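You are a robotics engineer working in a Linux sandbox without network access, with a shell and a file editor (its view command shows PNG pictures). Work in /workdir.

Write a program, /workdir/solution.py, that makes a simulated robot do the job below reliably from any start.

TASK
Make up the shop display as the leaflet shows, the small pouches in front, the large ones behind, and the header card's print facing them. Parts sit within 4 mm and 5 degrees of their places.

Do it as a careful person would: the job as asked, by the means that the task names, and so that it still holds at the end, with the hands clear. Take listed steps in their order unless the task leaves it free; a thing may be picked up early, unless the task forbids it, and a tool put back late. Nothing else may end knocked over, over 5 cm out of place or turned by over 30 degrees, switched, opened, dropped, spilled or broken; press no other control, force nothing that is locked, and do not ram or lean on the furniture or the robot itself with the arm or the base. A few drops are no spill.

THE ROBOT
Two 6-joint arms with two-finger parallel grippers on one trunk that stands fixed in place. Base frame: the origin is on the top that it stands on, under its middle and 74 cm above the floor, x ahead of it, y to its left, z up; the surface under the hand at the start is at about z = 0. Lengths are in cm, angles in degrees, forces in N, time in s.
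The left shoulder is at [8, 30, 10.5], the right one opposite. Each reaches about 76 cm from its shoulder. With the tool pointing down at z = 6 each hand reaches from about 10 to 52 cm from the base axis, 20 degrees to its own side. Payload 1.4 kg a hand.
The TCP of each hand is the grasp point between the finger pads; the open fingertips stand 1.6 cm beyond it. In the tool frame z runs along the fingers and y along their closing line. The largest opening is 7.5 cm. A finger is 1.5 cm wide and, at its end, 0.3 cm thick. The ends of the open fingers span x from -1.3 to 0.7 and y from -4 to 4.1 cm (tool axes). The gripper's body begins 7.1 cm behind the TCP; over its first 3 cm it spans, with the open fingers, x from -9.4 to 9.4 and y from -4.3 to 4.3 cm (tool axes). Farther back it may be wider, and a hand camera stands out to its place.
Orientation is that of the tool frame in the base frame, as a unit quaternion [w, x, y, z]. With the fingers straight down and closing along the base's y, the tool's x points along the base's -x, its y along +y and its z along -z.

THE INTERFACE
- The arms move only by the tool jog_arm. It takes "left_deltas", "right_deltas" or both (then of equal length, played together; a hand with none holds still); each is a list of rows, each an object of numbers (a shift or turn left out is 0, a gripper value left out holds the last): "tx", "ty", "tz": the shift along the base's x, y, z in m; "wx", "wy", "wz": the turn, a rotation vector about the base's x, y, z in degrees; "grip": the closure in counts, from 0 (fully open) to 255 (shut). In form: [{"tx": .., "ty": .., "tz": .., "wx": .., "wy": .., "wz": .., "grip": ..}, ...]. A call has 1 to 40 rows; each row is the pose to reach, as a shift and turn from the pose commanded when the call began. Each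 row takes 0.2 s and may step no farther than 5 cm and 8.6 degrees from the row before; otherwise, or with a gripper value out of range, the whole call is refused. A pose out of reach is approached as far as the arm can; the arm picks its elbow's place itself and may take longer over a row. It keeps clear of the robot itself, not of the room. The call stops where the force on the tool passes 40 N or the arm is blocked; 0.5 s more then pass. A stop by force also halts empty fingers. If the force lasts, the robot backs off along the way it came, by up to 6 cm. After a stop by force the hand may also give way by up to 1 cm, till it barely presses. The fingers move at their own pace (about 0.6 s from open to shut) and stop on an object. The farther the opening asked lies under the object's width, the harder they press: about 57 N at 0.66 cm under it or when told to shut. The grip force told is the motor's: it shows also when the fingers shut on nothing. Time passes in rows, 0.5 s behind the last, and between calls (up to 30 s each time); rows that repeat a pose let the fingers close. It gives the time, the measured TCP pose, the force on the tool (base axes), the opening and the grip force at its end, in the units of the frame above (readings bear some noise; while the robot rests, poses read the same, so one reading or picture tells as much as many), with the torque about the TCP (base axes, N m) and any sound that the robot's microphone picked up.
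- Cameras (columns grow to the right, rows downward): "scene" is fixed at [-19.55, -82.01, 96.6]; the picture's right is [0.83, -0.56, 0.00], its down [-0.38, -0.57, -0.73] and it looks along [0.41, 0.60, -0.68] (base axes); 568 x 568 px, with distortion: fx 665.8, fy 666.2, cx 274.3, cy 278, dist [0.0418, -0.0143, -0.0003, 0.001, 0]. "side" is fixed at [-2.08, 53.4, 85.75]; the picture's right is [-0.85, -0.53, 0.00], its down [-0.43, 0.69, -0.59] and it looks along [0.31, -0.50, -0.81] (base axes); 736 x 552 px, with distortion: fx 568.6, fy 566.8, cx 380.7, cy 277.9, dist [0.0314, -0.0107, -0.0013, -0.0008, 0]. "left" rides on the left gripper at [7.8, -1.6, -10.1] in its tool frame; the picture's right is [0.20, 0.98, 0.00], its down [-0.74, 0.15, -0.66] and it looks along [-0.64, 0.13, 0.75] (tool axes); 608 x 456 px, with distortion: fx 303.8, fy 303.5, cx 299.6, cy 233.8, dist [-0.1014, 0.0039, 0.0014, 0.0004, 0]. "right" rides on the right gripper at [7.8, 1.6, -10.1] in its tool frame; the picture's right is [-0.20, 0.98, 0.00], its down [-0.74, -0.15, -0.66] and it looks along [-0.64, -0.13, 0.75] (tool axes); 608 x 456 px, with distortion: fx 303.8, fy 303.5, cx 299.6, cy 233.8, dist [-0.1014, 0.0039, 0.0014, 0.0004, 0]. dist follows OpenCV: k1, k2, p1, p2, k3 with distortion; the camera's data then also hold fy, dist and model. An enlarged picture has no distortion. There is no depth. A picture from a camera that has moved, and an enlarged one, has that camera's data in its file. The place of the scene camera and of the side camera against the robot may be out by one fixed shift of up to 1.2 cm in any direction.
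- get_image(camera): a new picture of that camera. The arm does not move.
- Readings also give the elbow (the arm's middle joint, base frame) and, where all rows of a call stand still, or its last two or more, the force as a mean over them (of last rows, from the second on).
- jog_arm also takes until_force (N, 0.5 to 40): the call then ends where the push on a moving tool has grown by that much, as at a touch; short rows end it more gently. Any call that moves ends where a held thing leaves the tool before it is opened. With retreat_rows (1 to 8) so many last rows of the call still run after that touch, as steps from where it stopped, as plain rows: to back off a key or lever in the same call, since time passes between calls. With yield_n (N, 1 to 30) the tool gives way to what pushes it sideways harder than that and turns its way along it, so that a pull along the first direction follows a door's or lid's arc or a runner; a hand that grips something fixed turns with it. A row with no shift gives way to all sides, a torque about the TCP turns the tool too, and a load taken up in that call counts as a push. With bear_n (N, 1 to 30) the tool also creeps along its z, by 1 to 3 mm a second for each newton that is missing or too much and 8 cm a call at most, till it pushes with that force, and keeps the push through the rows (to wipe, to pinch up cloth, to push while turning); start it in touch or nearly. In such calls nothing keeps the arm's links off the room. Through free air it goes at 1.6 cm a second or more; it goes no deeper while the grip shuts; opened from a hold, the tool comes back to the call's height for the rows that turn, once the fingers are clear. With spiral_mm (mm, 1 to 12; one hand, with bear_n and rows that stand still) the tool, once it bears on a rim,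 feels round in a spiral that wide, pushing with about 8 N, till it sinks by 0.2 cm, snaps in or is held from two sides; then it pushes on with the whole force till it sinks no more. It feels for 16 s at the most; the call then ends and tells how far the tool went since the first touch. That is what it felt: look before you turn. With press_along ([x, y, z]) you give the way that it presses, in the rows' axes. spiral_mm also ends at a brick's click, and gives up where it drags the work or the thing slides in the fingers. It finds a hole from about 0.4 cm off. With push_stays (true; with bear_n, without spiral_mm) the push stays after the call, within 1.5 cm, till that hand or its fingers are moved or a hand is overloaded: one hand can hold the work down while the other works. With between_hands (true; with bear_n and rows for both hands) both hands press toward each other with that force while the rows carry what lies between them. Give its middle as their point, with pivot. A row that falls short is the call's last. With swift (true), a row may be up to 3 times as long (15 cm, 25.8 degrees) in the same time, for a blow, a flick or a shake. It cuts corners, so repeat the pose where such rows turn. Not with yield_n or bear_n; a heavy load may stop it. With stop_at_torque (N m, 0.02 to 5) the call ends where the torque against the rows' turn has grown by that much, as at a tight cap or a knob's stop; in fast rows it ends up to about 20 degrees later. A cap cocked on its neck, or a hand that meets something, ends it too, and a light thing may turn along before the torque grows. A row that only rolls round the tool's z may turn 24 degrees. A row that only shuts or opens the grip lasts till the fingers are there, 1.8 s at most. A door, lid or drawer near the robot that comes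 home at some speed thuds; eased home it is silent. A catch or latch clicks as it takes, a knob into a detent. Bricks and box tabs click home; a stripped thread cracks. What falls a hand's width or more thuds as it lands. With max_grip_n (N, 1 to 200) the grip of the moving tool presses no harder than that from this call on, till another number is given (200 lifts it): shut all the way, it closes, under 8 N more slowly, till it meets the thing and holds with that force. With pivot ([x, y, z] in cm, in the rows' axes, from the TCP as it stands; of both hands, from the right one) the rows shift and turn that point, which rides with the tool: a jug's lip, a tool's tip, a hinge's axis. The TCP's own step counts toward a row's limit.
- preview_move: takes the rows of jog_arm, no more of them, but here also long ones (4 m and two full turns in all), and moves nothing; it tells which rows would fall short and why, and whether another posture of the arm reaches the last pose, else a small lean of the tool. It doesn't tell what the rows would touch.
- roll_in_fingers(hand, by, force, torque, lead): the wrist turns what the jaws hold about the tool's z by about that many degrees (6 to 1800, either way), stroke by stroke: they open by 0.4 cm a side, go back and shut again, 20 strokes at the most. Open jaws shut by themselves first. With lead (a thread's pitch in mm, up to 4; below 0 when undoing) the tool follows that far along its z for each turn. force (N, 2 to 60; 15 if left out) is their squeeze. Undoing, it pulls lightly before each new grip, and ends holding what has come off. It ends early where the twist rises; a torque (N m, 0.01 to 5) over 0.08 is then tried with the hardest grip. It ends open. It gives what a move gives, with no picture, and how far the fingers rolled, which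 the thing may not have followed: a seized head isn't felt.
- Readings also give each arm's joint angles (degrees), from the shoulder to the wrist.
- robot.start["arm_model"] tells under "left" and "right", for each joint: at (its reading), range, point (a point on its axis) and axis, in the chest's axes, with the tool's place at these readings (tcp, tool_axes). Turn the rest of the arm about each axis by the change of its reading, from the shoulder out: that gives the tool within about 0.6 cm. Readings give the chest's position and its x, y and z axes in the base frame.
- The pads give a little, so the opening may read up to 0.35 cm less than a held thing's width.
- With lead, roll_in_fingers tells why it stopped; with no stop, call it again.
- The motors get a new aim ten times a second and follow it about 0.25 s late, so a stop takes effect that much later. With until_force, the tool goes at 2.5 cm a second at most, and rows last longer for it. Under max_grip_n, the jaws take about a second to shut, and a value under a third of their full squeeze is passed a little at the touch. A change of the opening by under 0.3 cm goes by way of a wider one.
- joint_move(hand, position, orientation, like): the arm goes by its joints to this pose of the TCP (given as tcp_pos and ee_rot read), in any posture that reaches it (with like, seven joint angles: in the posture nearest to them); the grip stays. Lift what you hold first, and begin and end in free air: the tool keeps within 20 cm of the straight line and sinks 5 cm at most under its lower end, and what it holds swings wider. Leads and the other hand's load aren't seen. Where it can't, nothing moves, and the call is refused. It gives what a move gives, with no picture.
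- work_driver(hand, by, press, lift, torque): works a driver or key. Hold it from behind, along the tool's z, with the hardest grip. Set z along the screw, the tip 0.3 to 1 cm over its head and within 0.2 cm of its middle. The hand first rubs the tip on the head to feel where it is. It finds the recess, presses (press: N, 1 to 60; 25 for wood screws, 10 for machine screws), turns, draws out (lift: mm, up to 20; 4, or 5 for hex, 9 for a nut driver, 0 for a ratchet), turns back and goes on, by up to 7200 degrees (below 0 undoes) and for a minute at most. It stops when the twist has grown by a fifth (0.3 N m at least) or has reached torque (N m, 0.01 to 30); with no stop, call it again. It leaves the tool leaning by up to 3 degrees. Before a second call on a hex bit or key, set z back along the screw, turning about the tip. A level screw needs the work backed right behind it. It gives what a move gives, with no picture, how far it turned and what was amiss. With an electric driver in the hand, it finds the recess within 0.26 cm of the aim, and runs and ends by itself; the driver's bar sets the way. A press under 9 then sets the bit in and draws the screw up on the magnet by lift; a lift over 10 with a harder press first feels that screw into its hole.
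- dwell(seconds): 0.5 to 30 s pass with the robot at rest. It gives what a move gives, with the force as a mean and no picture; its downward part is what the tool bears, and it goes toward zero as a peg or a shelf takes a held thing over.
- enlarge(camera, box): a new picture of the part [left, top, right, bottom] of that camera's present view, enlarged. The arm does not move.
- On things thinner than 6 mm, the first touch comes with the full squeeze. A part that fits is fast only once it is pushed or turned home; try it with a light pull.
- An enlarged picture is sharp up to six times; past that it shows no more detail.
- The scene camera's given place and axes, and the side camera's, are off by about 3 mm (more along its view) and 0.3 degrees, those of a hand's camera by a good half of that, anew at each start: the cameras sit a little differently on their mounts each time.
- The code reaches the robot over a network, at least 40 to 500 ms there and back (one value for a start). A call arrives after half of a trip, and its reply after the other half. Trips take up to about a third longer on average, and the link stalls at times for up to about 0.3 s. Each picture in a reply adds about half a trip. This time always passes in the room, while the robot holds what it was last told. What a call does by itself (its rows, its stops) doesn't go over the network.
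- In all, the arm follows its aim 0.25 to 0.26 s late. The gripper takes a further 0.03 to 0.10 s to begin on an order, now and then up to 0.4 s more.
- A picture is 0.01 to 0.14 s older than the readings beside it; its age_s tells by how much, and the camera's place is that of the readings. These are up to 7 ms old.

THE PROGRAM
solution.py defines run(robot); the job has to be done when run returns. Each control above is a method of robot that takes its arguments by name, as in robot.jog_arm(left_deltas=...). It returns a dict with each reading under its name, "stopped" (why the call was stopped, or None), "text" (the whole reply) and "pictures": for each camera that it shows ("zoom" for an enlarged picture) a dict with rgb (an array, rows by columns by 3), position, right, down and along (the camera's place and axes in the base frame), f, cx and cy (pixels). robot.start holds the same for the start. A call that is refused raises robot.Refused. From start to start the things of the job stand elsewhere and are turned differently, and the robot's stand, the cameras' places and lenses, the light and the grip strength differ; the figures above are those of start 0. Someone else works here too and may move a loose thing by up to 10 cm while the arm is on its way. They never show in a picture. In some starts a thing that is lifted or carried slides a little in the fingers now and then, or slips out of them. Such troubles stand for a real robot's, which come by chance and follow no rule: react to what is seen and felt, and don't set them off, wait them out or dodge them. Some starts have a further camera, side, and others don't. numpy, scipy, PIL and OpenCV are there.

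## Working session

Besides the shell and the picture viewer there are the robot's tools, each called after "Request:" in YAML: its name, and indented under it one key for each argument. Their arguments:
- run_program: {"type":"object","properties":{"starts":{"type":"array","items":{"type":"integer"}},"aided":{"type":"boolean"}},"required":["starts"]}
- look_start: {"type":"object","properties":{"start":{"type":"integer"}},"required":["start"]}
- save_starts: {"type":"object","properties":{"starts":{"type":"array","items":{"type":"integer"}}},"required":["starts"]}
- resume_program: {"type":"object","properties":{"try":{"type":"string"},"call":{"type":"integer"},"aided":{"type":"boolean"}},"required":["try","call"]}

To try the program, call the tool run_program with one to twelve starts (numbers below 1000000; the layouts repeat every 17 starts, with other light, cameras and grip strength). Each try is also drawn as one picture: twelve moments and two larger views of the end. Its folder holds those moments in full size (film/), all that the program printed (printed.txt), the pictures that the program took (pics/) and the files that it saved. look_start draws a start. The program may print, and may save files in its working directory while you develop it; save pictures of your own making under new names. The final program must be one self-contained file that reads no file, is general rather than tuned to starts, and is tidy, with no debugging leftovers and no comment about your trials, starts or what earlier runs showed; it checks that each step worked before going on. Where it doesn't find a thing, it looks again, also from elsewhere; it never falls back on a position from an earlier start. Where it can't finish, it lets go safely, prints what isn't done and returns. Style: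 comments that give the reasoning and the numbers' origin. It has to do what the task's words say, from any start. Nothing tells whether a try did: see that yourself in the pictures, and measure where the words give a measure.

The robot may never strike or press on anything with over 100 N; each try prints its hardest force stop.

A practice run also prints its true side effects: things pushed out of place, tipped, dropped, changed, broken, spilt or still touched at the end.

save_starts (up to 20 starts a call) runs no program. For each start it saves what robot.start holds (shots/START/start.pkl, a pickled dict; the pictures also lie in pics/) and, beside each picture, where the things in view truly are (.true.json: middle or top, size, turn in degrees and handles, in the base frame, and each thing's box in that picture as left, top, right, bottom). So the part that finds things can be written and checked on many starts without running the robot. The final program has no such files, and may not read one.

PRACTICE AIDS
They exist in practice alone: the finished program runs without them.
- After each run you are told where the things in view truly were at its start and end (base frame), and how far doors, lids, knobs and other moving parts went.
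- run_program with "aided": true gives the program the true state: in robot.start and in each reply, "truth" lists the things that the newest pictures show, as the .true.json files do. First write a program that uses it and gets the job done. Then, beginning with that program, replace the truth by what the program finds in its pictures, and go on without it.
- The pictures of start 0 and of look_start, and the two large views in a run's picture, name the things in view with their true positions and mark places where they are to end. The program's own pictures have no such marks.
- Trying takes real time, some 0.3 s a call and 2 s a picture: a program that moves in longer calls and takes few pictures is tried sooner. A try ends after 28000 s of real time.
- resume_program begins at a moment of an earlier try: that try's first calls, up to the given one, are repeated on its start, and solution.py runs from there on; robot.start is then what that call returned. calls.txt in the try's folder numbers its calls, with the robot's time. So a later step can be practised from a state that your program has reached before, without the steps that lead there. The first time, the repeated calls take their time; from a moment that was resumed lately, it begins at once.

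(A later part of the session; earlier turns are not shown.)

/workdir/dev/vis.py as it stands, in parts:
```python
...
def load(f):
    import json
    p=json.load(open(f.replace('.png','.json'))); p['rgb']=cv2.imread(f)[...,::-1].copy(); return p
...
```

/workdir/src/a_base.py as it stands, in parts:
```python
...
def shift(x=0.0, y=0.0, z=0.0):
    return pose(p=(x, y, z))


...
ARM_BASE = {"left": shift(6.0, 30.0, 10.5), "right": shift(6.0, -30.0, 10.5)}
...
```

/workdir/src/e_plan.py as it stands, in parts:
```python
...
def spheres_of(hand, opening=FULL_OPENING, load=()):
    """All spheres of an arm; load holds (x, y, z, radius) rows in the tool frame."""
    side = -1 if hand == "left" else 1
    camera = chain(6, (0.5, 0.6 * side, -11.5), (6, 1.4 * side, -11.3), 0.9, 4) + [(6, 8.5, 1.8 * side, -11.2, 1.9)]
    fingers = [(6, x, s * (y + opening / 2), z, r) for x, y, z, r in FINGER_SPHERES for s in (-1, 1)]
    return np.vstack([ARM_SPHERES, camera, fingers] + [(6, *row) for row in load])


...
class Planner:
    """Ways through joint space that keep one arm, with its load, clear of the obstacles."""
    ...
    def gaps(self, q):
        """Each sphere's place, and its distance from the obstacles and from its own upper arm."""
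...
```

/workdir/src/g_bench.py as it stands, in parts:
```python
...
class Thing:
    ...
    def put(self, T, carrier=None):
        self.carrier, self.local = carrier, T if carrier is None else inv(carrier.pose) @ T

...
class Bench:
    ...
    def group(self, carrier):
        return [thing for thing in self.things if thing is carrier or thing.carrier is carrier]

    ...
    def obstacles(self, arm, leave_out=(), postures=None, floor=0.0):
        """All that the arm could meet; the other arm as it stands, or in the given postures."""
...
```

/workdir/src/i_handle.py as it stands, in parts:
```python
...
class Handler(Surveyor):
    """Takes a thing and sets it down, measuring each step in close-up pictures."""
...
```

```bash
cd /workdir; cat exp/dbg.py exp/hooks.py exp/prev.py; cat build.py dev/lib.py dev/g1.py dev/ck.py dev/score.py; ls dev exp runs
```

```text
# ---- practice tail: logging, checkpoints
import json, os, pickle, sys, time, traceback, zlib, glob
np.set_printoptions(precision=2, suppress=True, linewidth=200)
OPT = eval(open('/workdir/exp/opt.txt').read())
LOG = open('log.txt', 'w', buffering=1)
class Spy:
    def __init__(s, robot):
        s.r, s.n, s.t, s.start, s.Refused, s.truth, s.pics = robot, 0, 0, robot.start, robot.Refused, {}, 0
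        s.t0 = time.time(); s.tag(robot.start)
    def tag(s, r):
        os.makedirs('my', exist_ok=True)
        for k, p in r.get('pictures', {}).items():
            p['file'] = os.path.abspath(f'my/{s.n:04d}_{k}.png'); cv2.imwrite(p['file'], p['rgb'][..., ::-1], [cv2.IMWRITE_PNG_COMPRESSION, 1])
            json.dump({a: np.asarray(b).tolist() for a, b in p.items() if a != 'rgb'}, open(p['file'][:-4] + '.json', 'w'))
        tr = r.get('truth')
        if tr:
            TRUTH.write(pickle.dumps((s.n, tr))); TRUTH.flush()
            if len(tr) == len(s.truth) and BENCH:
                tcps = [a.pose[:3, 3] for a in BENCH[0].arms if len(BENCH[0].group(a))]
                for a, b in zip(s.truth, tr):
                    d = norm(np.subtract(a['centre'], b['centre']))
                    if (d > 0.35 or abs(a['tilt'] - b['tilt']) > 4) and not (tcps and a['name'].split()[:2] == [t for t in BENCH[0].things if isinstance(t.carrier, Arm)][0].name.split()[:2]):
                        log('** TRUTH', b['name'], a['centre'], '->', b['centre'], 'yaw', a['yaw'], b['yaw'], 'tilt', a['tilt'], b['tilt'])
            s.truth = tr
    def __getattr__(s, name):
        def f(**k):
            t = time.time()
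            try: r = getattr(s.r, name)(**k)
            except s.Refused as e:
                log('REFUSED', name, e); raise
            s.n += 1; s.tag(r); s.t = r.get('t', s.t); s.pics += name in ('get_image', 'enlarge')
            h = 'left' if 'left_deltas' in k or k.get('hand') == 'left' else 'right'
            if name in ('jog_arm', 'joint_move'):
                rows = k.get(h + '_deltas', [])
                txt = [l for l in r['text'].split('\n') if not l.startswith(('left_', 'right_', 'chest', 't:'))]
                CALLS.write(f"{s.n} t={s.t:.1f} {name} {h} rows={len(rows)} {rows[-1].get('grip', '') if rows else ''} tcp={r[h + '_tcp_pos']} F={r[h + '_wrist_force']} M={r[h + '_moment']} op={r[h + '_opening']} gf={r[h + '_gripper_force']} stop={r['stopped']} real={time.time() - t:.1f} {txt}\n")
                if r['stopped']: log('STOPPED', r['stopped'])
            else: CALLS.write(f"{s.n} {name} {k} real={time.time() - t:.1f}\n")
            return r
        return f
CALLS = open('spy.txt', 'w', buffering=1); TRUTH = open('truth.pkl', 'wb'); FITS = open('fits.pkl', 'wb'); NF = [0]
def log(*a): print(f'[{SPY.n} t={SPY.t:.0f} r={time.time() - SPY.t0:.0f}]', *a, file=LOG)
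def sid(s):
    for n in ('TRAY', 'RACK', 'LEAFLET', 'LONG', 'SHORT', 'HEADER'):
        if globals()[n] is s: return n
    return (float(s.high[2]), int(s.materials[0]))
_vi = View.__init__
def _view(s, picture, T=None): _vi(s, picture, T); s.file = picture.get('file')
View.__init__ = _view
_fi = Fit.__init__
def _fit(s, views, targets, others, centre, covariance, search=True):
    t = time.time(); _fi(s, views, targets, others, centre, covariance, search)
    f = sys._getframe(1); who = []
    while f and len(who) < 3:
        if f.f_code.co_name[0] not in '<_': who.append(f.f_code.co_name)
        f = f.f_back
    FITS.write(pickle.dumps(dict(n=SPY.n, who=who, views=[(v.file, v.T, zlib.compress(v.covered.tobytes())) for v in views], targets=[(sid(a), T) for a, T in targets],
        others=[(sid(a), T) for a, T in others], centre=centre, cov=covariance, M=s.M, share=s.share, count=s.count, search=search))); FITS.flush()
    x = getattr(s, 'x', np.zeros(6)); sd = np.sqrt(np.diag(s.covariance)); k = np.repeat((1, 1 / DEG), 3)
    if 'best_fitting' not in who: log(f'   fit#{NF[0]}', '<'.join(who), sid(targets[0][0]), f'views={len(views)} share={s.share:.2f} n={s.count} x={x * k} sd={sd * k} {time.time() - t:.1f}s')
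    NF[0] += 1
Fit.__init__ = _fit
def brief(a):
    if isinstance(a, Thing): return a.name
    if isinstance(a, Arm): return a.hand
    if isinstance(a, Plan): return f'Plan({a.cost:.1f} {a.arm.hand} grip={a.grip[:3, 3]} {np.arctan2(a.grip[0, 2], -a.grip[2, 2]) / DEG:.0f} {"+" if a.grip[1, 1] > 0 else "-"} {a.before / DEG} {a.after / DEG} {None if a.place is None else a.place[:2, 3]})'
    if isinstance(a, (int, float, str, bool, np.floating, np.bool_)): return f'{a:.2f}' if isinstance(a, float) else str(a)
    return ''
def traced(cls, name):
    f = getattr(cls, name)
    def g(s, *a, **k):
        log('>', name, *[brief(x) for x in a])
        try: return f(s, *a, **k)
        except Trouble as e:
            if not hasattr(e, 'told'): e.told = 1; log('!!', name, repr(e))
            raise
    setattr(cls, name, g)
def snapshot(B):
    ref = lambda c: None if c is None else c.hand if isinstance(c, Arm) else B.things.index(c)
    return dict(n=SPY.n, start=START, things=[(ref(t.carrier), t.local, {k: v for k, v in t.__dict__.items() if k not in ('carrier', 'local', 'solid', 'goal', 'name')}) for t in B.things], lenses={k: v.T for k, v in B.lenses.items()},
                arms=[{k: v for k, v in a.__dict__.items() if k not in ('robot', 'lens', 'reply')} for a in B.arms], rng=RNG.bit_generator.state)
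BENCH = []; _bi = Bench.__init__
def _bench(s, robot): _bi(s, robot); BENCH.append(s)
Bench.__init__ = _bench
def checkpoint(B):
    os.makedirs('ck', exist_ok=True); pickle.dump(snapshot(B), open(f'ck/{SPY.n}.pkl', 'wb')); log('CHECKPOINT', SPY.n)
def restore(B, d):
    for t, (c, T, rest) in zip(B.things, d['things']):
        t.carrier, t.local = None if c is None else B.arms[c == 'right'] if isinstance(c, str) else B.things[c], T; t.__dict__.update(rest)
    for k, T in d['lenses'].items(): B.lenses[k].T = T
    for a, v in zip(B.arms, d['arms']): a.__dict__.update(v)
    RNG.bit_generator.state = d['rng']
exec(open('/workdir/exp/hooks.py').read())
_run = run
def run(robot):
    global SPY, START
    SPY = Spy(robot); START = os.path.abspath('start.pkl')
    if OPT.get('resume'):
        d = pickle.load(open(OPT['resume'], 'rb')); START = d['start']; SPY.start = pickle.load(open(START, 'rb')); SPY.n = d['n']
        Handler.get_bearings = lambda s: restore(s, d)
    else: pickle.dump(dict(robot.start), open(START, 'wb'))
    try: _run(SPY)
    except BaseException as e:
        log(traceback.format_exc()); print('EXC', repr(e)[:300]); checkpoint(BENCH[0])
    log('END'); print(f'calls {SPY.n} pics {SPY.pics} t={SPY.t:.0f} real={time.time() - SPY.t0:.0f}')
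for _n in 'get_bearings overview locate_leaflet locate_tray locate_rack locate_pouches complete calibrate make_room fetch bring stand insert let_go'.split(): traced(Handler, _n)
_move = Handler.move
def move(s, thing, *a):
    if thing.carrier is s.tray and OPT.get('resume'): return Plan(0, None, None, None, None, None)
    checkpoint(s); log('=== MOVE', thing.name)
    if OPT.get('stop') == thing.name: raise SystemExit
    return _move(s, thing, *a)
Handler.move = move
_settle = Arm.settle
def settle(s, points, *a):
    n = SPY.n; _settle(s, points, *a)
    log('   settle', SPY.n - n, (apply(s.pose, points) - apply(forward(s.base, s.aim), points)).ravel(), 'F', s.reply[s.hand + '_wrist_force'])
Arm.settle = settle
import pickle
def run(robot):
    B = Handler(robot); out = []
    B.leaflet.put(shift(150, 0, 0))
    for k in range(420):
        arm = B.arms[k % 2]; pl = Planner(arm, spheres_of(arm.hand), B.obstacles(arm)); mode = k // 2 % 4
        for _ in range(3000):
            if mode < 2: a = RNG.uniform(-1.2, 1.2); r = RNG.uniform(7, 17); p = arm.base[:3, 3] * (1, 1, 0) + (r * np.cos(a), r * np.sin(a), RNG.uniform(3, 16))
            elif mode == 2: p = np.array([RNG.uniform(-3, 14), RNG.uniform(-10, 10), RNG.uniform(3, 30)])
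            else: p = np.array([RNG.uniform(12, 50), -np.sign(arm.base[1, 3]) * RNG.uniform(10, 30), RNG.uniform(6, 35)])
            q = arm.angles(shift(*p) @ pointing(RNG.uniform(-np.pi, np.pi), RNG.uniform(-20, 40) * DEG, RNG.normal() * 0.1))
            if arm.room(q) > 2 * DEG and -1.5 < pl.clearance(q) < 0.5: break
        else: continue
        qs = arm.q + (1 - (1 - np.linspace(0, 1, 41)[1:, None]) ** 2) * (q - arm.q)
        rows = [dict(zip(("tx", "ty", "tz", "wx", "wy", "wz"), (difference(arm.command, T) / np.repeat((100, DEG), 3)).tolist())) for T in forward(arm.nominal, qs)]
        try: out.append((arm.hand, mode, qs, robot.preview_move(**{arm.hand + '_deltas': rows})['text']))
        except robot.Refused as e: out.append((arm.hand, mode, qs, 'REF ' + str(e)))
    pickle.dump((dict(robot.start), out), open('prev.pkl', 'wb')); print(out[0][3][:600])
import sys,glob
parts=[open(f).read().strip('\n') for f in sorted(glob.glob('/workdir/src/*.py'))]+[open(f).read() for f in sys.argv[2:]]
open(sys.argv[1],'w').write('\n\n\n'.join(parts)+'\n')
import os
os.environ['OMP_NUM_THREADS']='1'; os.environ['OPENBLAS_NUM_THREADS']='1'
import glob,pickle,json,time,sys
sys.path.insert(0,'/workdir')
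for f in sorted(glob.glob('/workdir/src/*.py')): exec(compile(open(f).read(),f,'exec'))
from w.mont import mont
np.set_printoptions(precision=3,suppress=True,linewidth=200)
def loadpic(f):
    p=json.load(open(f.replace('.png','.json'))); p['rgb']=cv2.imread(f)[...,::-1].copy(); return p
def rT(r,h): return pose(Rotation.from_quat(np.roll(r[h+'_ee_rot'],-1)).as_matrix(),r[h+'_tcp_pos'])
def draw(view,targets,others=(),k=1):
    im=view.rgb[...,::-1].copy(); im[view.covered>0]=im[view.covered>0]*.7+(70,0,0)
    im=cv2.resize(im,None,fx=k,fy=k,interpolation=cv2.INTER_CUBIC); e=Edges(view,targets,others) if len(targets) else ()
    if len(e):
        r,ok=e.match(3)
        for p,a,b in zip(e.pixels,r,ok):
            cv2.circle(im,tuple(np.rint(((p+.5)*k-.5)*8).astype(int)),7,(0,255,0) if b and abs(a)<1 else (255,0,255),-1,cv2.LINE_AA,3)
    return im
def tpose(t): return planar(*t['centre'][:2],t['yaw']*DEG)
def true_things(tr):
    tray=tpose(tr[0]); rack=tpose(tr[3])@shift(0,1.8,0); col={v:k for k,v in COLOURS.items()}
    return tray,rack,[(make_pouch(t['size'][2],col[t['name'].split()[1]]),planar(*t['centre'][:2])) for t in tr[7:]]
exec(open('/workdir/dev/lib.py').read())
leaf=pickle.load(open('w/leaf.pkl','rb'))
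class Fake:
    def __init__(s,n): s.start=pickle.load(open(f'/workdir/shots/{n}/start.pkl','rb'))
def setup(s):
    H=Handler(Fake(s)); tr=json.load(open(f'shots/{s}/pics/000_scene.true.json'))['things']; tray,rack,pouches=true_things(tr)
    H.tray.put(tray); H.rack.put(rack); H.leaflet.put(leaf[s])
    views=[H.cover(View(H.robot.start['pictures'][c])) for c in H.lenses]
    for p,(so,T) in zip(H.pouches,pouches): p.put(T)
    sv=Survey(views); rest=H.pouches[9:]
    for p,(g,x) in zip(rest,find_pouches(sv,sv.layer(H.but(rest)),TABLE_PLACES['pouch'],[p.solid for p in rest])):
        p.put(shift(*x))
        if g<20: print('weak',p.name,g,x)
    return H
if __name__=='__main__':
  for s in map(int,sys.argv[1:]):
    H=setup(s); out=[]; t=time.time()
    for th in H.cards[3:5]+H.cards[:3]+H.pouches+H.cards[5:]:
        for k in range(3):
            try: p=H.plan(th)
            except Trouble as e: out.append('XXXX'); th.put(H.tray.pose@th.goal,H.tray); break
            tilt=np.arctan2(abs(p.grip[0,2]),-p.grip[2,2])/DEG
            out.append(f'{p.arm.hand[0].upper()}{tilt:.0f}:{p.cost:.1f}'+('>' if p.place is not None else '')+(f'({p.grip[0,3]:.0f},{p.grip[2,3]:.0f})' if th.solid is HEADER else ''))
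            th.put(H.target(th,p),H.tray if p.place is None else None)
            if p.place is None: break
    print(s,' '.join(out),f'{time.time()-t:.0f}s')
exec(open('/workdir/dev/show.py').read().split("if __name__")[0])
class Still:
    def __init__(s,start): s.start=start
def bench_at(r,n=None,cls=None):
    fs=sorted(glob.glob(rundir(r)+'/ck/*.pkl'),key=lambda f:int(os.path.basename(f)[:-4]))
    d=pickle.load(open(fs[-1] if n is None else rundir(r)+f'/ck/{n}.pkl','rb')); B=(cls or Handler)(Still(pickle.load(open(d['start'],'rb'))))
    for t,(c,T,rest) in zip(B.things,d['things']):
        t.carrier,t.local=None if c is None else B.arms[c=='right'] if isinstance(c,str) else B.things[c],T; t.__dict__.update(rest)
    for k,T in d['lenses'].items(): B.lenses[k].T=T
    for a,v in zip(B.arms,d['arms']): a.__dict__.update(v)
    return B
# placement errors from the logged truth (aided runs)
exec(open('/workdir/dev/show.py').read().split("if __name__")[0])
def score(r):
    S=stream(rundir(r)+'/truth.pkl'); last={}
    n,tr=S[-1]; print(n,len(tr),tr[0] if len(sys.argv)>2 else '')
    tray=[t for t in tr if t['name']=='display tray'][0]; T=tpose(tray); out=[]
    for t in tr:
        p=apply(inv(T),t['centre']); w=t['name'].split()
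        if abs(p[0])>14 or abs(p[1])>11 or t is tray: continue
        if w[-1]=='pouch': g=(COLUMN_X[list(COLOURS.values()).index(w[1])],ROW_Y[['small','medium','large'].index(w[0])],.6+t['size'][2]/2)
        elif w[0]=='short': g=(min(CROSS_X,key=lambda x:abs(x-p[0])),ROW_Y[1],2.5)
        elif w[0]=='long': g=(0,min(GUIDE_Y,key=lambda x:abs(x-p[1])),2.5)
        else: g=(0,SLOT_Y,8.85)
        d=(p-g)*10; out.append(f"{w[0][:2]}{w[1][0]}({d[0]:.0f},{d[1]:.0f},{d[2]:.0f}{'' if not t['tilt'] else ' t%d'%t['tilt']})")
    print(r,' '.join(out))
for r in sys.argv[1:]: score(r)
dev:
__pycache__
bot0.py
c1.py
c2.py
c3.py
ck.py
dry.py
f1.py
f2.py
g1.py
g2.py
g3.py
k1.py
k2.py
kin.py
l1.py
lib.py
m1.py
m2.py
m3.py
m4.py
m5.py
p1.py
score.py
show.py
t1.py
t2.py
t3.py
t4.py
t5.py
tr.py
vis.py

exp:
cal.py
dbg.py
fine.py
hooks.py
opt.txt
prev.py

runs:
002_start16
003_start15
004_start16
005_start16
006_start16
007_start16
008_start16
009_start0
009_start1
009_start10
009_start12
009_start13
009_start14
009_start15
009_start2
009_start4
009_start7
009_start8
010_start0
010_start4
010_start8
011_start4
011_start8
012_start0
013_start0
014_start0
015_start1
015_start2
016_start3
017_start1
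017_start2
017_start4
017_start5
017_start6
017_start8
018_start8
```

```bash
cd /workdir; cat > dev/p2.py <<'EOF'
exec(open('/workdir/dev/lib.py').read())
import re
start,out=pickle.load(open('runs/018_start8/prev.pkl','rb'))
class F: pass
f=F(); f.start=start
B=Handler(f); B.leaflet.put(shift(150,0,0))
from collections import Counter
print(len(out)); C=Counter()
res=[]
for hand,mode,qs,text in out:
    arm=B.arms[hand=='right']; pl=Planner(arm,spheres_of(arm.hand),B.obstacles(arm))
    P,g=pl.gaps(qs); c=g.min(-1)
    m=re.search(r'\(row (\d+): ([^;)]*)',text)
    C[(mode,m.group(2)[:50] if m else text[:40])]+=1
    res.append((hand,mode,qs,int(m.group(1))-1 if m else None,m.group(2) if m else '',c,g,P))
for k,v in sorted(C.items()): print(k,v)
for mode in range(4):
    print('mode',mode)
    fail=[(r[5][r[3]],r) for r in res if r[1]==mode and r[3] is not None and 'body' in r[4] or r[1]==mode and r[3] is not None and 'arm' in r[4]]
    ok=[r[5][:r[3]].min() for r in res if r[1]==mode and (r[3] is None or r[3]>0)]
    print(' fail clear pct',np.percentile([a for a,_ in fail],[0,10,50,75,90,95,100]) if fail else None,len(fail))
    print(' ok min pct',np.percentile(ok,[0,10,50,75,90,100]))
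pickle.dump(res,open('w/prevres.pkl','wb'))
EOF
python dev/p2.py
```

```text
420
(0, 'every row is in reach') 18
(0, "the arm would meet the robot's body") 88
(1, 'every row is in reach') 13
(1, "the arm would meet the robot's body") 93
(2, 'every row is in reach') 54
(2, 'joint 4 at its end (1 is at the shoulder') 1
(2, 'joint 6 at its end (1 is at the shoulder') 6
(2, "the arm would meet the robot's body") 43
(3, 'every row is in reach') 60
(3, 'joint 4 at its end (1 is at the shoulder') 2
(3, 'the arm would meet the other arm') 42
mode 0
 fail clear pct [-0.824 -0.499  0.755  0.879  0.994  1.052  1.185] 88
 ok min pct [-1.426 -0.458  0.857  1.107  1.232  1.64 ]
mode 1
 fail clear pct [-1.094 -0.53   0.64   0.815  0.94   0.988  1.673] 93
 ok min pct [-1.121 -0.431  0.738  1.069  1.222  2.259]
mode 2
 fail clear pct [-2.302 -1.562 -0.933 -0.773 -0.329 -0.225  0.143] 43
 ok min pct [-1.468 -1.084 -0.376  0.028  0.288  5.99 ]
mode 3
 fail clear pct [-2.433 -1.249 -0.558 -0.086  1.637  2.093  2.515] 42
 ok min pct [-2.699 -1.429 -0.443  0.188  0.453  3.088]
```

```bash
cd /workdir; cat >> dev/p2.py <<'EOF'
for mode in (0,1,3):
  print('mode',mode)
  L=[]
  for hand,m,qs,k,why,c,g,P in res:
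    if m==mode and k is not None and 'meet' in why:
        sp=spheres_of(hand); i=g[k].argmin()
        L.append((c[k],c[k-1],hand,i,sp[i],P[k,i]-(ARM_BASE[hand][:3,3]*(1,1,0) if mode<3 else 0)))
  for l in sorted(L,key=lambda l:-l[0])[:14]: print('  %.2f %.2f'%l[:2],*l[2:])
EOF
python dev/p2.py | tail -46
```

```text
 ok min pct [-2.699 -1.429 -0.443  0.188  0.453  3.088]
mode 0
  1.19 1.64 left 86 [ 6.   -0.5  -5.05 -6.2   1.3 ] [ 7.779  2.592 11.535]
  1.18 1.49 right 86 [ 6.   -0.5  -5.05 -6.2   1.3 ] [ 8.078  1.652 10.81 ]
  1.12 1.40 left 86 [ 6.   -0.5  -5.05 -6.2   1.3 ] [ 5.14  -5.909 12.451]
  1.07 1.45 right 87 [ 6.   -0.5   5.05 -6.2   1.3 ] [ 5.921  5.514 11.147]
  1.07 1.30 right 87 [ 6.   -0.5   5.05 -6.2   1.3 ] [ 5.999 -3.791 13.817]
  1.03 1.27 right 87 [ 6.   -0.5   5.05 -6.2   1.3 ] [ 7.583  2.769 11.265]
  1.01 1.37 right 87 [ 6.   -0.5   5.05 -6.2   1.3 ] [ 6.724  4.039 12.299]
  1.01 1.38 right 87 [ 6.   -0.5   5.05 -6.2   1.3 ] [ 7.862  1.968 10.671]
  1.00 1.30 right 87 [ 6.   -0.5   5.05 -6.2   1.3 ] [ 2.074  6.804 13.642]
  0.99 1.23 left 87 [ 6.   -0.5   5.05 -6.2   1.3 ] [ 4.413  5.719 13.611]
  0.97 1.23 left 75 [ 6.    0.1   4.25 -2.5   0.65] [ 3.364  6.553 11.237]
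  0.97 1.11 left 74 [ 6.    0.1  -4.25 -2.5   0.65] [ 6.408 -3.566 10.44 ]
  0.96 1.17 right 81 [ 6.   -0.1   4.55 -4.2   0.9 ] [ 4.701  5.522 12.592]
  0.95 1.20 left 86 [ 6.   -0.5  -5.05 -6.2   1.3 ] [ 3.793 -6.276 13.331]
mode 1
  1.67 2.26 right 86 [ 6.   -0.5  -5.05 -6.2   1.3 ] [ 2.114 -8.485 10.916]
  1.24 1.50 right 87 [ 6.   -0.5   5.05 -6.2   1.3 ] [ 2.838  7.768 11.209]
  1.16 1.51 right 87 [ 6.   -0.5   5.05 -6.2   1.3 ] [ 4.747  6.079 12.543]
  1.13 1.39 left 86 [ 6.   -0.5  -5.05 -6.2   1.3 ] [ 6.664 -4.737 11.323]
  1.02 1.38 left 87 [ 6.   -0.5   5.05 -6.2   1.3 ] [ 7.794 -1.098 12.18 ]
  0.97 1.33 left 87 [ 6.   -0.5   5.05 -6.2   1.3 ] [ 7.321  2.233 12.671]
  0.97 1.22 left 79 [ 6.   -1.5   4.25 -2.5   0.65] [ 6.309  3.795 11.173]
  0.97 1.31 right 83 [ 6.   -4.6   4.55 -4.2   0.9 ] [ 7.295 -0.291 12.495]
  0.95 1.19 left 81 [ 6.   -0.1   4.55 -4.2   0.9 ] [ 6.888 -2.643 12.159]
  0.94 1.28 left 87 [ 6.   -0.5   5.05 -6.2   1.3 ] [ 5.872  5.089 12.283]
  0.94 1.24 left 87 [ 6.   -0.5   5.05 -6.2   1.3 ] [ 4.463  6.145 12.635]
  0.92 1.10 right 87 [ 6.   -0.5   5.05 -6.2   1.3 ] [ 7.231 -3.402 10.454]
  0.92 1.08 left 87 [ 6.   -0.5   5.05 -6.2   1.3 ] [ 7.063  1.659 13.424]
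  0.92 1.10 left 85 [ 6.   -2.3   4.55 -4.2   0.9 ] [ 4.198  5.168 13.339]
mode 3
  2.51 2.77 left 27 [ 3.     8.2   -1.386  8.2    1.6  ] [ 24.004 -20.842  35.627]
  2.21 2.46 left 25 [ 3.     6.6   -1.386  8.2    1.6  ] [ 25.074 -21.799  34.558]
  2.11 3.09 left 27 [ 3.     8.2   -1.386  8.2    1.6  ] [ 22.394 -20.692  36.116]
  1.81 2.16 left 25 [ 3.     6.6   -1.386  8.2    1.6  ] [ 25.105 -21.409  35.837]
  1.72 1.95 left 93 [ 6.   -8.7   5.05 -6.9   1.3 ] [ 19.454 -22.718  29.121]
  0.91 1.37 left 27 [ 3.     8.2   -1.386  8.2    1.6  ] [ 24.333 -23.765  31.93 ]
  0.34 0.58 left 27 [ 3.     8.2   -1.386  8.2    1.6  ] [ 20.345 -21.805  35.174]
  0.28 0.85 left 23 [3.  5.8 0.  8.2 1.6] [ 20.04  -23.236  30.279]
  0.24 0.34 left 17 [3.  9.  0.  8.2 1.6] [ 17.33  -23.988  28.753]
  0.24 0.37 left 23 [3.  5.8 0.  8.2 1.6] [ 19.857 -23.276  30.267]
  -0.08 1.07 left 25 [ 3.     6.6   -1.386  8.2    1.6  ] [ 17.814 -24.409  26.778]
  -0.09 0.14 left 23 [3.  5.8 0.  8.2 1.6] [ 18.337 -23.275  30.965]
  -0.15 0.16 right 19 [3.    8.2   1.386 8.2   1.6  ] [13.681 25.539 29.457]
  -0.38 -0.20 left 27 [ 3.     8.2   -1.386  8.2    1.6  ] [ 18.349 -22.519  33.993]
```

```bash
cd /workdir
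grep -h -i -E "reach|short" runs/017_start8/spy.txt | cut -c1-900 | head -4; grep -h -v "\[\]$" runs/017_start1/spy.txt | grep jog | cut -c1-600 | head -5; grep -h "stop=[^N]" runs/017_*/spy.txt | cut -c1-900; python dev/score.py 017_start1 017_start6 014_start0; cat dev/show.py dev/tr.py
```

```text
285 t=402.4 jog_arm right rows=3  tcp=[15.99, -23.71, 7.2] F=[-0.8, 0.4, 1.1] M=[-0.04, -0.01, -0.02] op=6.82 gf=0.0 stop=None real=0.8 ["right hand out of reach, approached as far as the arm can: row 2 (row 2: the arm would meet the robot's body; short by 0.9 cm and 2.0 degrees)", "right joints allow a turn about the tool's z of: [20.0, 0.0]", 'head pan, tilt: [3.6, 55.3]']
286 t=403.2 jog_arm right rows=3  tcp=[15.99, -23.71, 7.2] F=[-0.7, 0.4, 1.3] M=[-0.06, 0.0, -0.02] op=6.82 gf=0.0 stop=None real=0.7 ["right hand out of reach, approached as far as the arm can: row 1 (row 1: the arm would meet the robot's body; short by 0.6 cm and 1.0 degrees)", "right joints allow a turn about the tool's z of: [20.0, 0.0]", 'head pan, tilt: [3.6, 55.3]']
291 t=410.5 jog_arm right rows=22  tcp=[16.38, -18.11, 17.07] F=[-1.0, -1.8, -1.7] M=[0.0, -0.01, 0.04] op=4.2 gf=56.7 stop=None real=2.2 ['right hand out of reach, approached as far as the arm can: row 6 (row 6: joint 4 at its end (1 is at the shoulder); short by 0.7 cm and 3.0 degrees)', "right joints allow a turn about the tool's z of: [60.0, -10.0]", 'head pan, tilt: [3.6, 55.3]']
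306 t=428.6 jog_arm right rows=14  tcp=[15.29, -26.92, 10.61] F=[1.8, -0.4, 0.1] M=[0.05, -0.02, 0.0] op=4.22 gf=57.0 stop=None real=2.0 ["right hand out of reach, approached as far as the arm can: row 7 (row 7: the arm would meet the robot's body; short by 1.3 cm and 5.0 degrees)", "right joints allow a turn about the tool's z of: [50.0, 0.0]", 'head pan, tilt: [3.6, 55.3]']
1 t=7.7 jog_arm left rows=19  tcp=[39.44, 30.05, 25.59] F=[-3.7, -0.5, -5.7] M=[-0.01, -0.06, 0.08] op=7.49 gf=0.1 stop=None real=5.0 ["left joints allow a turn about the tool's z of: [120.0, -120.0]"]
2 t=12.8 jog_arm right rows=22  tcp=[39.72, -29.78, 24.85] F=[5.3, -0.2, 5.6] M=[-0.01, 0.03, -0.08] op=7.46 gf=0.1 stop=None real=4.1 ["right joints allow a turn about the tool's z of: [120.0, -120.0]"]
3 t=13.9 jog_arm right rows=2  tcp=[39.8, -29.7, 25.9] F=[6.2, -0.7, 6.7] M=[0.02, 0.1, 0.05] op=7.46 gf=0.0 stop=None real=1.5 ["right joints allow a turn about the tool's z of: [120.0, -120.0]"]
4 t=17.7 jog_arm left rows=15  tcp=[12.45, 52.68, 34.91] F=[-0.6, -1.3, -4.1] M=[0.08, 0.05, 0.04] op=7.49 gf=0.0 stop=None real=3.1 ["left joints allow a turn about the tool's z of: [120.0, -120.0]"]
5 t=20.1 jog_arm right rows=8  tcp=[31.16, -28.14, 40.6] F=[0.0, -2.6, 4.6] M=[0.01, 0.08, 0.08] op=7.46 gf=0.0 stop=None real=1.7 ["right joints allow a turn about the tool's z of: [120.0, -120.0]"]
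316 t=444.5 jog_arm right rows=3  tcp=[29.88, -33.48, 9.28] F=[-1.0, 0.6, 1.6] M=[-0.01, 0.1, 0.04] op=6.82 gf=0.1 stop=stopped in row 3 (right hand): the force on the tool passed its limit at 46 N (the readings are from after the stop); the commanded pose is now the measured one real=1.1 ["right joints allow a turn about the tool's z of: [110.0, -140.0]", 'head pan, tilt: [3.6, 55.3]', 'stops so far: 1, the hardest at 46 N', 'stopped in row 3 (right hand): the force on the tool passed its limit at 46 N (the readings are from after the stop); the commanded pose is now the measured one']
601 16 {'name': 'display tray', 'centre': [30.4, 11.6, 2.2], 'size': [26.8, 20.9, 4.4], 'yaw': 92.0, 'tilt': 0, 'foot_top_z': [0.0, 4.4]}
017_start1 shd(1,1,0 t1) shd(1,1,0) shd(1,1,0) lod(1,0,0) lod(1,1,0) hec(-2,3,1 t2) smb(3,0,0) smo(1,1,0) smr(1,1,0) smg(1,2,0) meb(2,1,0) meo(1,1,0) mer(3,0,0) meg(2,2,0) lab(-2,-2,0)
561 16 {'name': 'display tray', 'centre': [30.3, 2.8, 2.2], 'size': [26.8, 20.9, 4.4], 'yaw': -94.0, 'tilt': 0, 'foot_top_z': [0.0, 4.4]}
017_start6 shd(0,0,0) shd(0,-0,0) shd(0,-1,0) lod(-0,-1,0) lod(1,-0,0) hec(-1,-1,1 t1) smb(-1,2,0) smo(-1,1,0) smr(-0,-1,0) smg(-2,0,0) meb(1,-0,0) meo(0,1,0) mer(-1,-1,0) meg(-1,0,0) lab(0,1,0)
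492 16 {'name': 'display tray', 'centre': [33.4, 1.2, 2.2], 'size': [26.8, 20.9, 4.4], 'yaw': -5.0, 'tilt': 0, 'foot_top_z': [0.0, 4.4]}
014_start0 shd(-1,1,0) shd(-1,1,0) shd(-1,1,0 t1) lod(-1,-0,0) lod(-2,1,0) smb(-3,1,0) smo(-0,1,0) smr(1,-0,0) smg(-1,-1,0) meb(-0,0,0) meo(-1,2,0) mer(-1,1,0) meg(-1,1,0) lab(0,2,0)
# python dev/show.py run k idx... : overlays of logged fits
exec(open('/workdir/dev/lib.py').read())
import zlib
def stream(f):
    out=[]; f=open(f,'rb')
    while True:
        try: out.append(pickle.load(f))
        except Exception: return out
def solid_of(s): return globals()[s] if isinstance(s,str) else make_pouch(*s)
def load_fit(d):
    views=[]
    for f,T,c in d['views']:
        v=View(loadpic(f),T); v.covered=np.frombuffer(zlib.decompress(c),np.uint8).reshape(v.height,v.width).copy(); views.append(v)
    return views,[(solid_of(s),T) for s,T in d['targets']],[(solid_of(s),T) for s,T in d['others']]
def rundir(r): return glob.glob(f'/workdir/runs/{int(r):03d}_*')[0] if r.isdigit() else f'/workdir/runs/{r}'
if __name__=='__main__':
    F=stream(rundir(sys.argv[1])+'/fits.pkl'); k=float(sys.argv[2]); ims=[]
    for i in sys.argv[3:]:
        d=F[int(i)]; views,t,o=load_fit(d)
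        for v in views:
            im=draw(v,moved(d['M'],t),o,k); cv2.putText(im,f"#{i} {d['share']:.2f}",(5,20),0,.6,(0,255,255),2); ims.append(im)
    mont(ims,min(len(ims),2 if len(ims)<5 else 3),'/workdir/w/o.png',1)
# python dev/tr.py run from to [name words]: calls with the truth of a thing
exec(open('/workdir/dev/show.py').read().split("if __name__")[0])
d=rundir(sys.argv[1]); S=dict(stream(d+'/truth.pkl')); a,b=int(sys.argv[2]),int(sys.argv[3]); i=int(sys.argv[4])
for l in open(d+'/spy.txt'):
    n=int(l.split()[0])
    if a<=n<=b:
        t=S.get(n,[None]*16)[i]; extra=l[l.index('real='):].split(' ',1)[-1] if 'jog' in l else ''
        extra=[x for x in eval(extra) if 'joints allow' not in x] if extra else ''
        print(l[:l.index('real=')].replace('jog_arm','').replace('stop=None','').replace(', ',',')[:150],t and (t['centre'],t['yaw'],t['tilt']),extra or '')
```

```bash
cd /workdir; grep -n -A22 "=== MOVE medium orange" runs/017_start1/log.txt | cut -c1-230; tail -30 runs/017_start1/log.txt | cut -c1-230
```

```text
288:[391 t=629 r=933] === MOVE medium orange pouch
289-[391 t=629 r=933] > make_room medium orange pouch Plan(0.4 right grip=[0. 0. 7.] 16 + [0. 0.] [315.   0.] None)
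290-[391 t=629 r=933] > fetch medium orange pouch Plan(0.4 right grip=[0. 0. 7.] 16 + [0. 0.] [315.   0.] None)
291-[395 t=637 r=940]    fit#170 sight<fetch<g (7.2, 5) views=1 share=0.29 n=16 x=[ 0.87 -0.49  0.07  0.06  0.09 -0.  ] sd=[0.19 0.11 0.29 0.79 0.79 0.  ] 0.1s
292-[395 t=637 r=941]    fit#171 sight<fetch<g (9.0, 5) views=1 share=0.90 n=53 x=[ 0.02 -0.46 -0.07 -0.08 -0.21 -0.  ] sd=[0.11 0.08 0.19 0.64 0.61 0.  ] 0.1s
293-[395 t=637 r=941]    fit#172 sight<fetch<g (10.8, 5) views=1 share=0.19 n=13 x=[ 0.44 -1.08  0.03  0.13  0.08 -0.  ] sd=[0.21 0.16 0.24 0.78 0.74 0.  ] 0.1s
294-[396 t=639 r=942]    settle 0 [-0.04  0.18 -0.03 -0.03  0.17 -0.03] F [4.9, 5.2, 2.4]
295-[398 t=642 r=944]    settle 1 [-0.05 -0.03 -0.06 -0.05 -0.03 -0.06] F [-1.4, 0.1, 0.1]
296-[401 t=646 r=948] > bring medium orange pouch Plan(0.4 right grip=[0. 0. 7.] 16 + [0. 0.] [315.   0.] None)
297-[403 t=651 r=953] > stand medium orange pouch Plan(0.4 right grip=[0. 0. 7.] 16 + [0. 0.] [315.   0.] None)
298-[404 t=651 r=955]    fit#173 follow_up<views_of_tray<remeasure TRAY views=1 share=0.75 n=688 x=[ 0.26 -0.02  0.02 -0.07 -0.11 -0.47] sd=[0.02 0.02 0.02 0.15 0.21 0.09] 0.3s
299-[404 t=651 r=955]    fit#174 measure<remeasure<stand (9.0, 5) views=1 share=0.90 n=52 x=[ 0.03 -0.02  0.14  0.22 -0.24 -0.  ] sd=[0.11 0.1  0.14 0.83 0.77 0.61] 0.0s
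300-[406 t=654 r=958]    settle 1 [ 0.07  0.02 -0.12] F [-0.1, -0.7, -0.6]
301-[409 t=658 r=962]    settle 2 [0.03 0.02 0.09] F [2.1, 2.5, -0.5]
302-[410 t=659 r=963] > let_go medium orange pouch tray
303-[413 t=663 r=966] CHECKPOINT 413
304-[413 t=663 r=966] === MOVE medium red pouch
305-[413 t=663 r=966] > make_room medium red pouch Plan(0.9 right grip=[0. 0. 7.] 24 + [30.  0.] [315.   0.] None)
306-[413 t=663 r=966] > fetch medium red pouch Plan(0.9 right grip=[0. 0. 7.] 24 + [30.  0.] [315.   0.] None)
307-[416 t=668 r=971]    fit#175 sight<fetch<g (7.2, 6) views=1 share=0.36 n=21 x=[ 1.12  0.13  0.11  0.01  0.11 -0.  ] sd=[0.17 0.11 0.24 0.76 0.76 0.  ] 0.0s
308-[416 t=668 r=971]    fit#176 sight<fetch<g (9.0, 6) views=1 share=1.00 n=62 x=[ 0.17 -0.45 -0.05  0.08 -0.18 -0.  ] sd=[0.1  0.07 0.16 0.6  0.59 0.  ] 0.0s
309-[416 t=668 r=971]    fit#177 sight<fetch<g (10.8, 6) views=1 share=0.25 n=19 x=[1.16 0.07 0.09 0.05 0.09 0.  ] sd=[0.19 0.12 0.25 0.7  0.71 0.  ] 0.1s
310-[417 t=670 r=972]    settle 0 [0.1  0.05 0.16 0.09 0.07 0.16] F [2.2, 0.9, 2.6]
[555 t=911 r=1249]    fit#206 sight<fetch<g HEADER views=1 share=0.72 n=103 x=[-0.    0.01 -0.    0.    0.02 -0.03] sd=[0.05 0.29 0.05 0.1  0.19 0.15] 0.1s
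[558 t=916 r=1253]    settle 2 [0.17 0.15 0.12 0.16 0.14 0.12] F [-1.2, -0.3, -0.6]
[561 t=920 r=1257]    settle 2 [ 0.1   0.05 -0.15  0.11  0.05 -0.15] F [1.4, 0.8, 0.5]
[562 t=920 r=1258] ** TRUTH header card [37.9, 40.3, 9.0] -> [37.1, 40.2, 9.1] yaw -88.0 -88.0 tilt 5 2
[564 t=925 r=1263] > bring header card Plan(0.7 left grip=[ 0.  0. 12.] -20 - [0. 3.] [ 0. -3.] None)
[567 t=935 r=1275] > insert header card Plan(0.7 left grip=[ 0.  0. 12.] -20 - [0. 3.] [ 0. -3.] None)
[568 t=935 r=1277]    fit#207 follow_up<views_of_tray<insert TRAY views=1 share=0.60 n=286 x=[-0.02 -0.18 -0.11 -0.05 -0.31  0.1 ] sd=[0.05 0.04 0.07 0.31 0.33 0.27] 0.4s
[571 t=935 r=1284]    fit#208 register<views_of_tray<insert TRAY views=1 share=0.68 n=173 x=[ 0.35  0.06  0.23  0.12  0.2  -0.1 ] sd=[0.32 0.32 0.3  0.3  0.41 0.41] 0.3s
[571 t=935 r=1284]    fit#209 register<views_of_tray<insert TRAY views=1 share=0.67 n=731 x=[ 0.2  -0.05  0.16  0.07  0.08  0.  ] sd=[0.38 0.29 0.29 0.2  0.24 0.09] 0.4s
[571 t=935 r=1284]    fit#210 register<views_of_tray<insert TRAY views=1 share=0.70 n=246 x=[ 0.16  0.05  0.3  -0.02  0.28 -0.04] sd=[0.52 0.37 0.42 0.28 0.24 0.33] 0.2s
[571 t=935 r=1284]    fit#211 measure<insert<g HEADER views=4 share=0.67 n=134 x=[-0.09  0.23 -0.69 -0.81  0.48 -0.1 ] sd=[0.07 0.09 0.1  0.54 0.24 0.32] 0.2s
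[575 t=943 r=1290]    settle 3 [-0.08  0.05 -0.02 -0.08  0.05 -0.  ] F [-1.3, -0.4, -1.3]
[576 t=943 r=1292]    fit#212 follow_up<views_of_tray<insert TRAY views=1 share=0.63 n=345 x=[ 0.03 -0.02 -0.14 -0.07 -0.36 -0.08] sd=[0.05 0.04 0.07 0.31 0.29 0.26] 0.4s
[579 t=943 r=1298]    fit#213 register<views_of_tray<insert TRAY views=1 share=0.69 n=164 x=[ 0.27 -0.    0.42  0.09  0.28 -0.06] sd=[0.3  0.3  0.29 0.31 0.41 0.39] 0.3s
[579 t=943 r=1299]    fit#214 register<views_of_tray<insert TRAY views=1 share=0.67 n=743 x=[ 0.19 -0.06  0.18  0.06  0.12  0.07] sd=[0.37 0.29 0.28 0.2  0.23 0.09] 0.5s
[579 t=943 r=1299]    fit#215 register<views_of_tray<insert TRAY views=1 share=0.69 n=247 x=[ 0.2   0.05  0.31 -0.01  0.3  -0.  ] sd=[0.52 0.36 0.41 0.28 0.24 0.33] 0.3s
[579 t=943 r=1299]    fit#216 measure<insert<g HEADER views=4 share=0.75 n=135 x=[ 0.18  0.13 -0.32  0.02 -0.19 -0.01] sd=[0.05 0.08 0.06 0.41 0.41 0.26] 0.2s
[583 t=951 r=1306]    settle 3 [ 0.05 -0.04 -0.05  0.08 -0.03 -0.04] F [0.5, -1.0, 0.3]
[586 t=954 r=1311]    settle 2 [ 0.07 -0.04  0.11 -0.01 -0.04  0.02] F [1.0, -0.9, 0.1]
[588 t=957 r=1313]    settle 1 [ 0.01 -0.04 -0.    0.04 -0.04 -0.03] F [-0.9, -0.1, 0.2]
[591 t=960 r=1318]    settle 2 [-0.02  0.1  -0.16 -0.03  0.1  -0.03] F [0.1, -0.8, -0.4]
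[593 t=963 r=1324]    settle 1 [ 0.18  0.04 -0.1   0.04  0.03 -0.25] F [1.0, -0.3, 5.4]
[594 t=964 r=1327]    settle 0 [0.21 0.04 0.44 0.03 0.03 0.35] F [-1.1, -0.4, 8.9]
[595 t=964 r=1329]    fit#217 follow_up<views_of_tray<insert TRAY views=1 share=0.50 n=317 x=[-0.02 -0.01 -0.2  -0.1  -0.54  0.07] sd=[0.04 0.04 0.05 0.31 0.24 0.19] 0.3s
[598 t=964 r=1335]    fit#218 register<views_of_tray<insert TRAY views=1 share=0.74 n=110 x=[ 0.3   0.02  0.33  0.17  0.25 -0.07] sd=[0.32 0.32 0.34 0.36 0.44 0.4 ] 0.2s
[598 t=964 r=1335]    fit#219 register<views_of_tray<insert TRAY views=1 share=0.68 n=748 x=[ 0.19 -0.1   0.2   0.08  0.14  0.11] sd=[0.37 0.28 0.29 0.2  0.23 0.09] 0.4s
[598 t=964 r=1336]    fit#220 register<views_of_tray<insert TRAY views=1 share=0.69 n=265 x=[ 0.2   0.07  0.32 -0.02  0.31 -0.02] sd=[0.51 0.34 0.39 0.25 0.23 0.33] 0.2s
[598 t=964 r=1336]    fit#221 measure<insert<g HEADER views=3 share=0.86 n=77 x=[ 0.   -0.06  0.01  0.13 -0.09  0.02] sd=[0.12 0.11 0.06 0.35 0.62 0.48] 0.1s
[598 t=964 r=1336] > let_go header card tray
[601 t=971 r=1341] END
```

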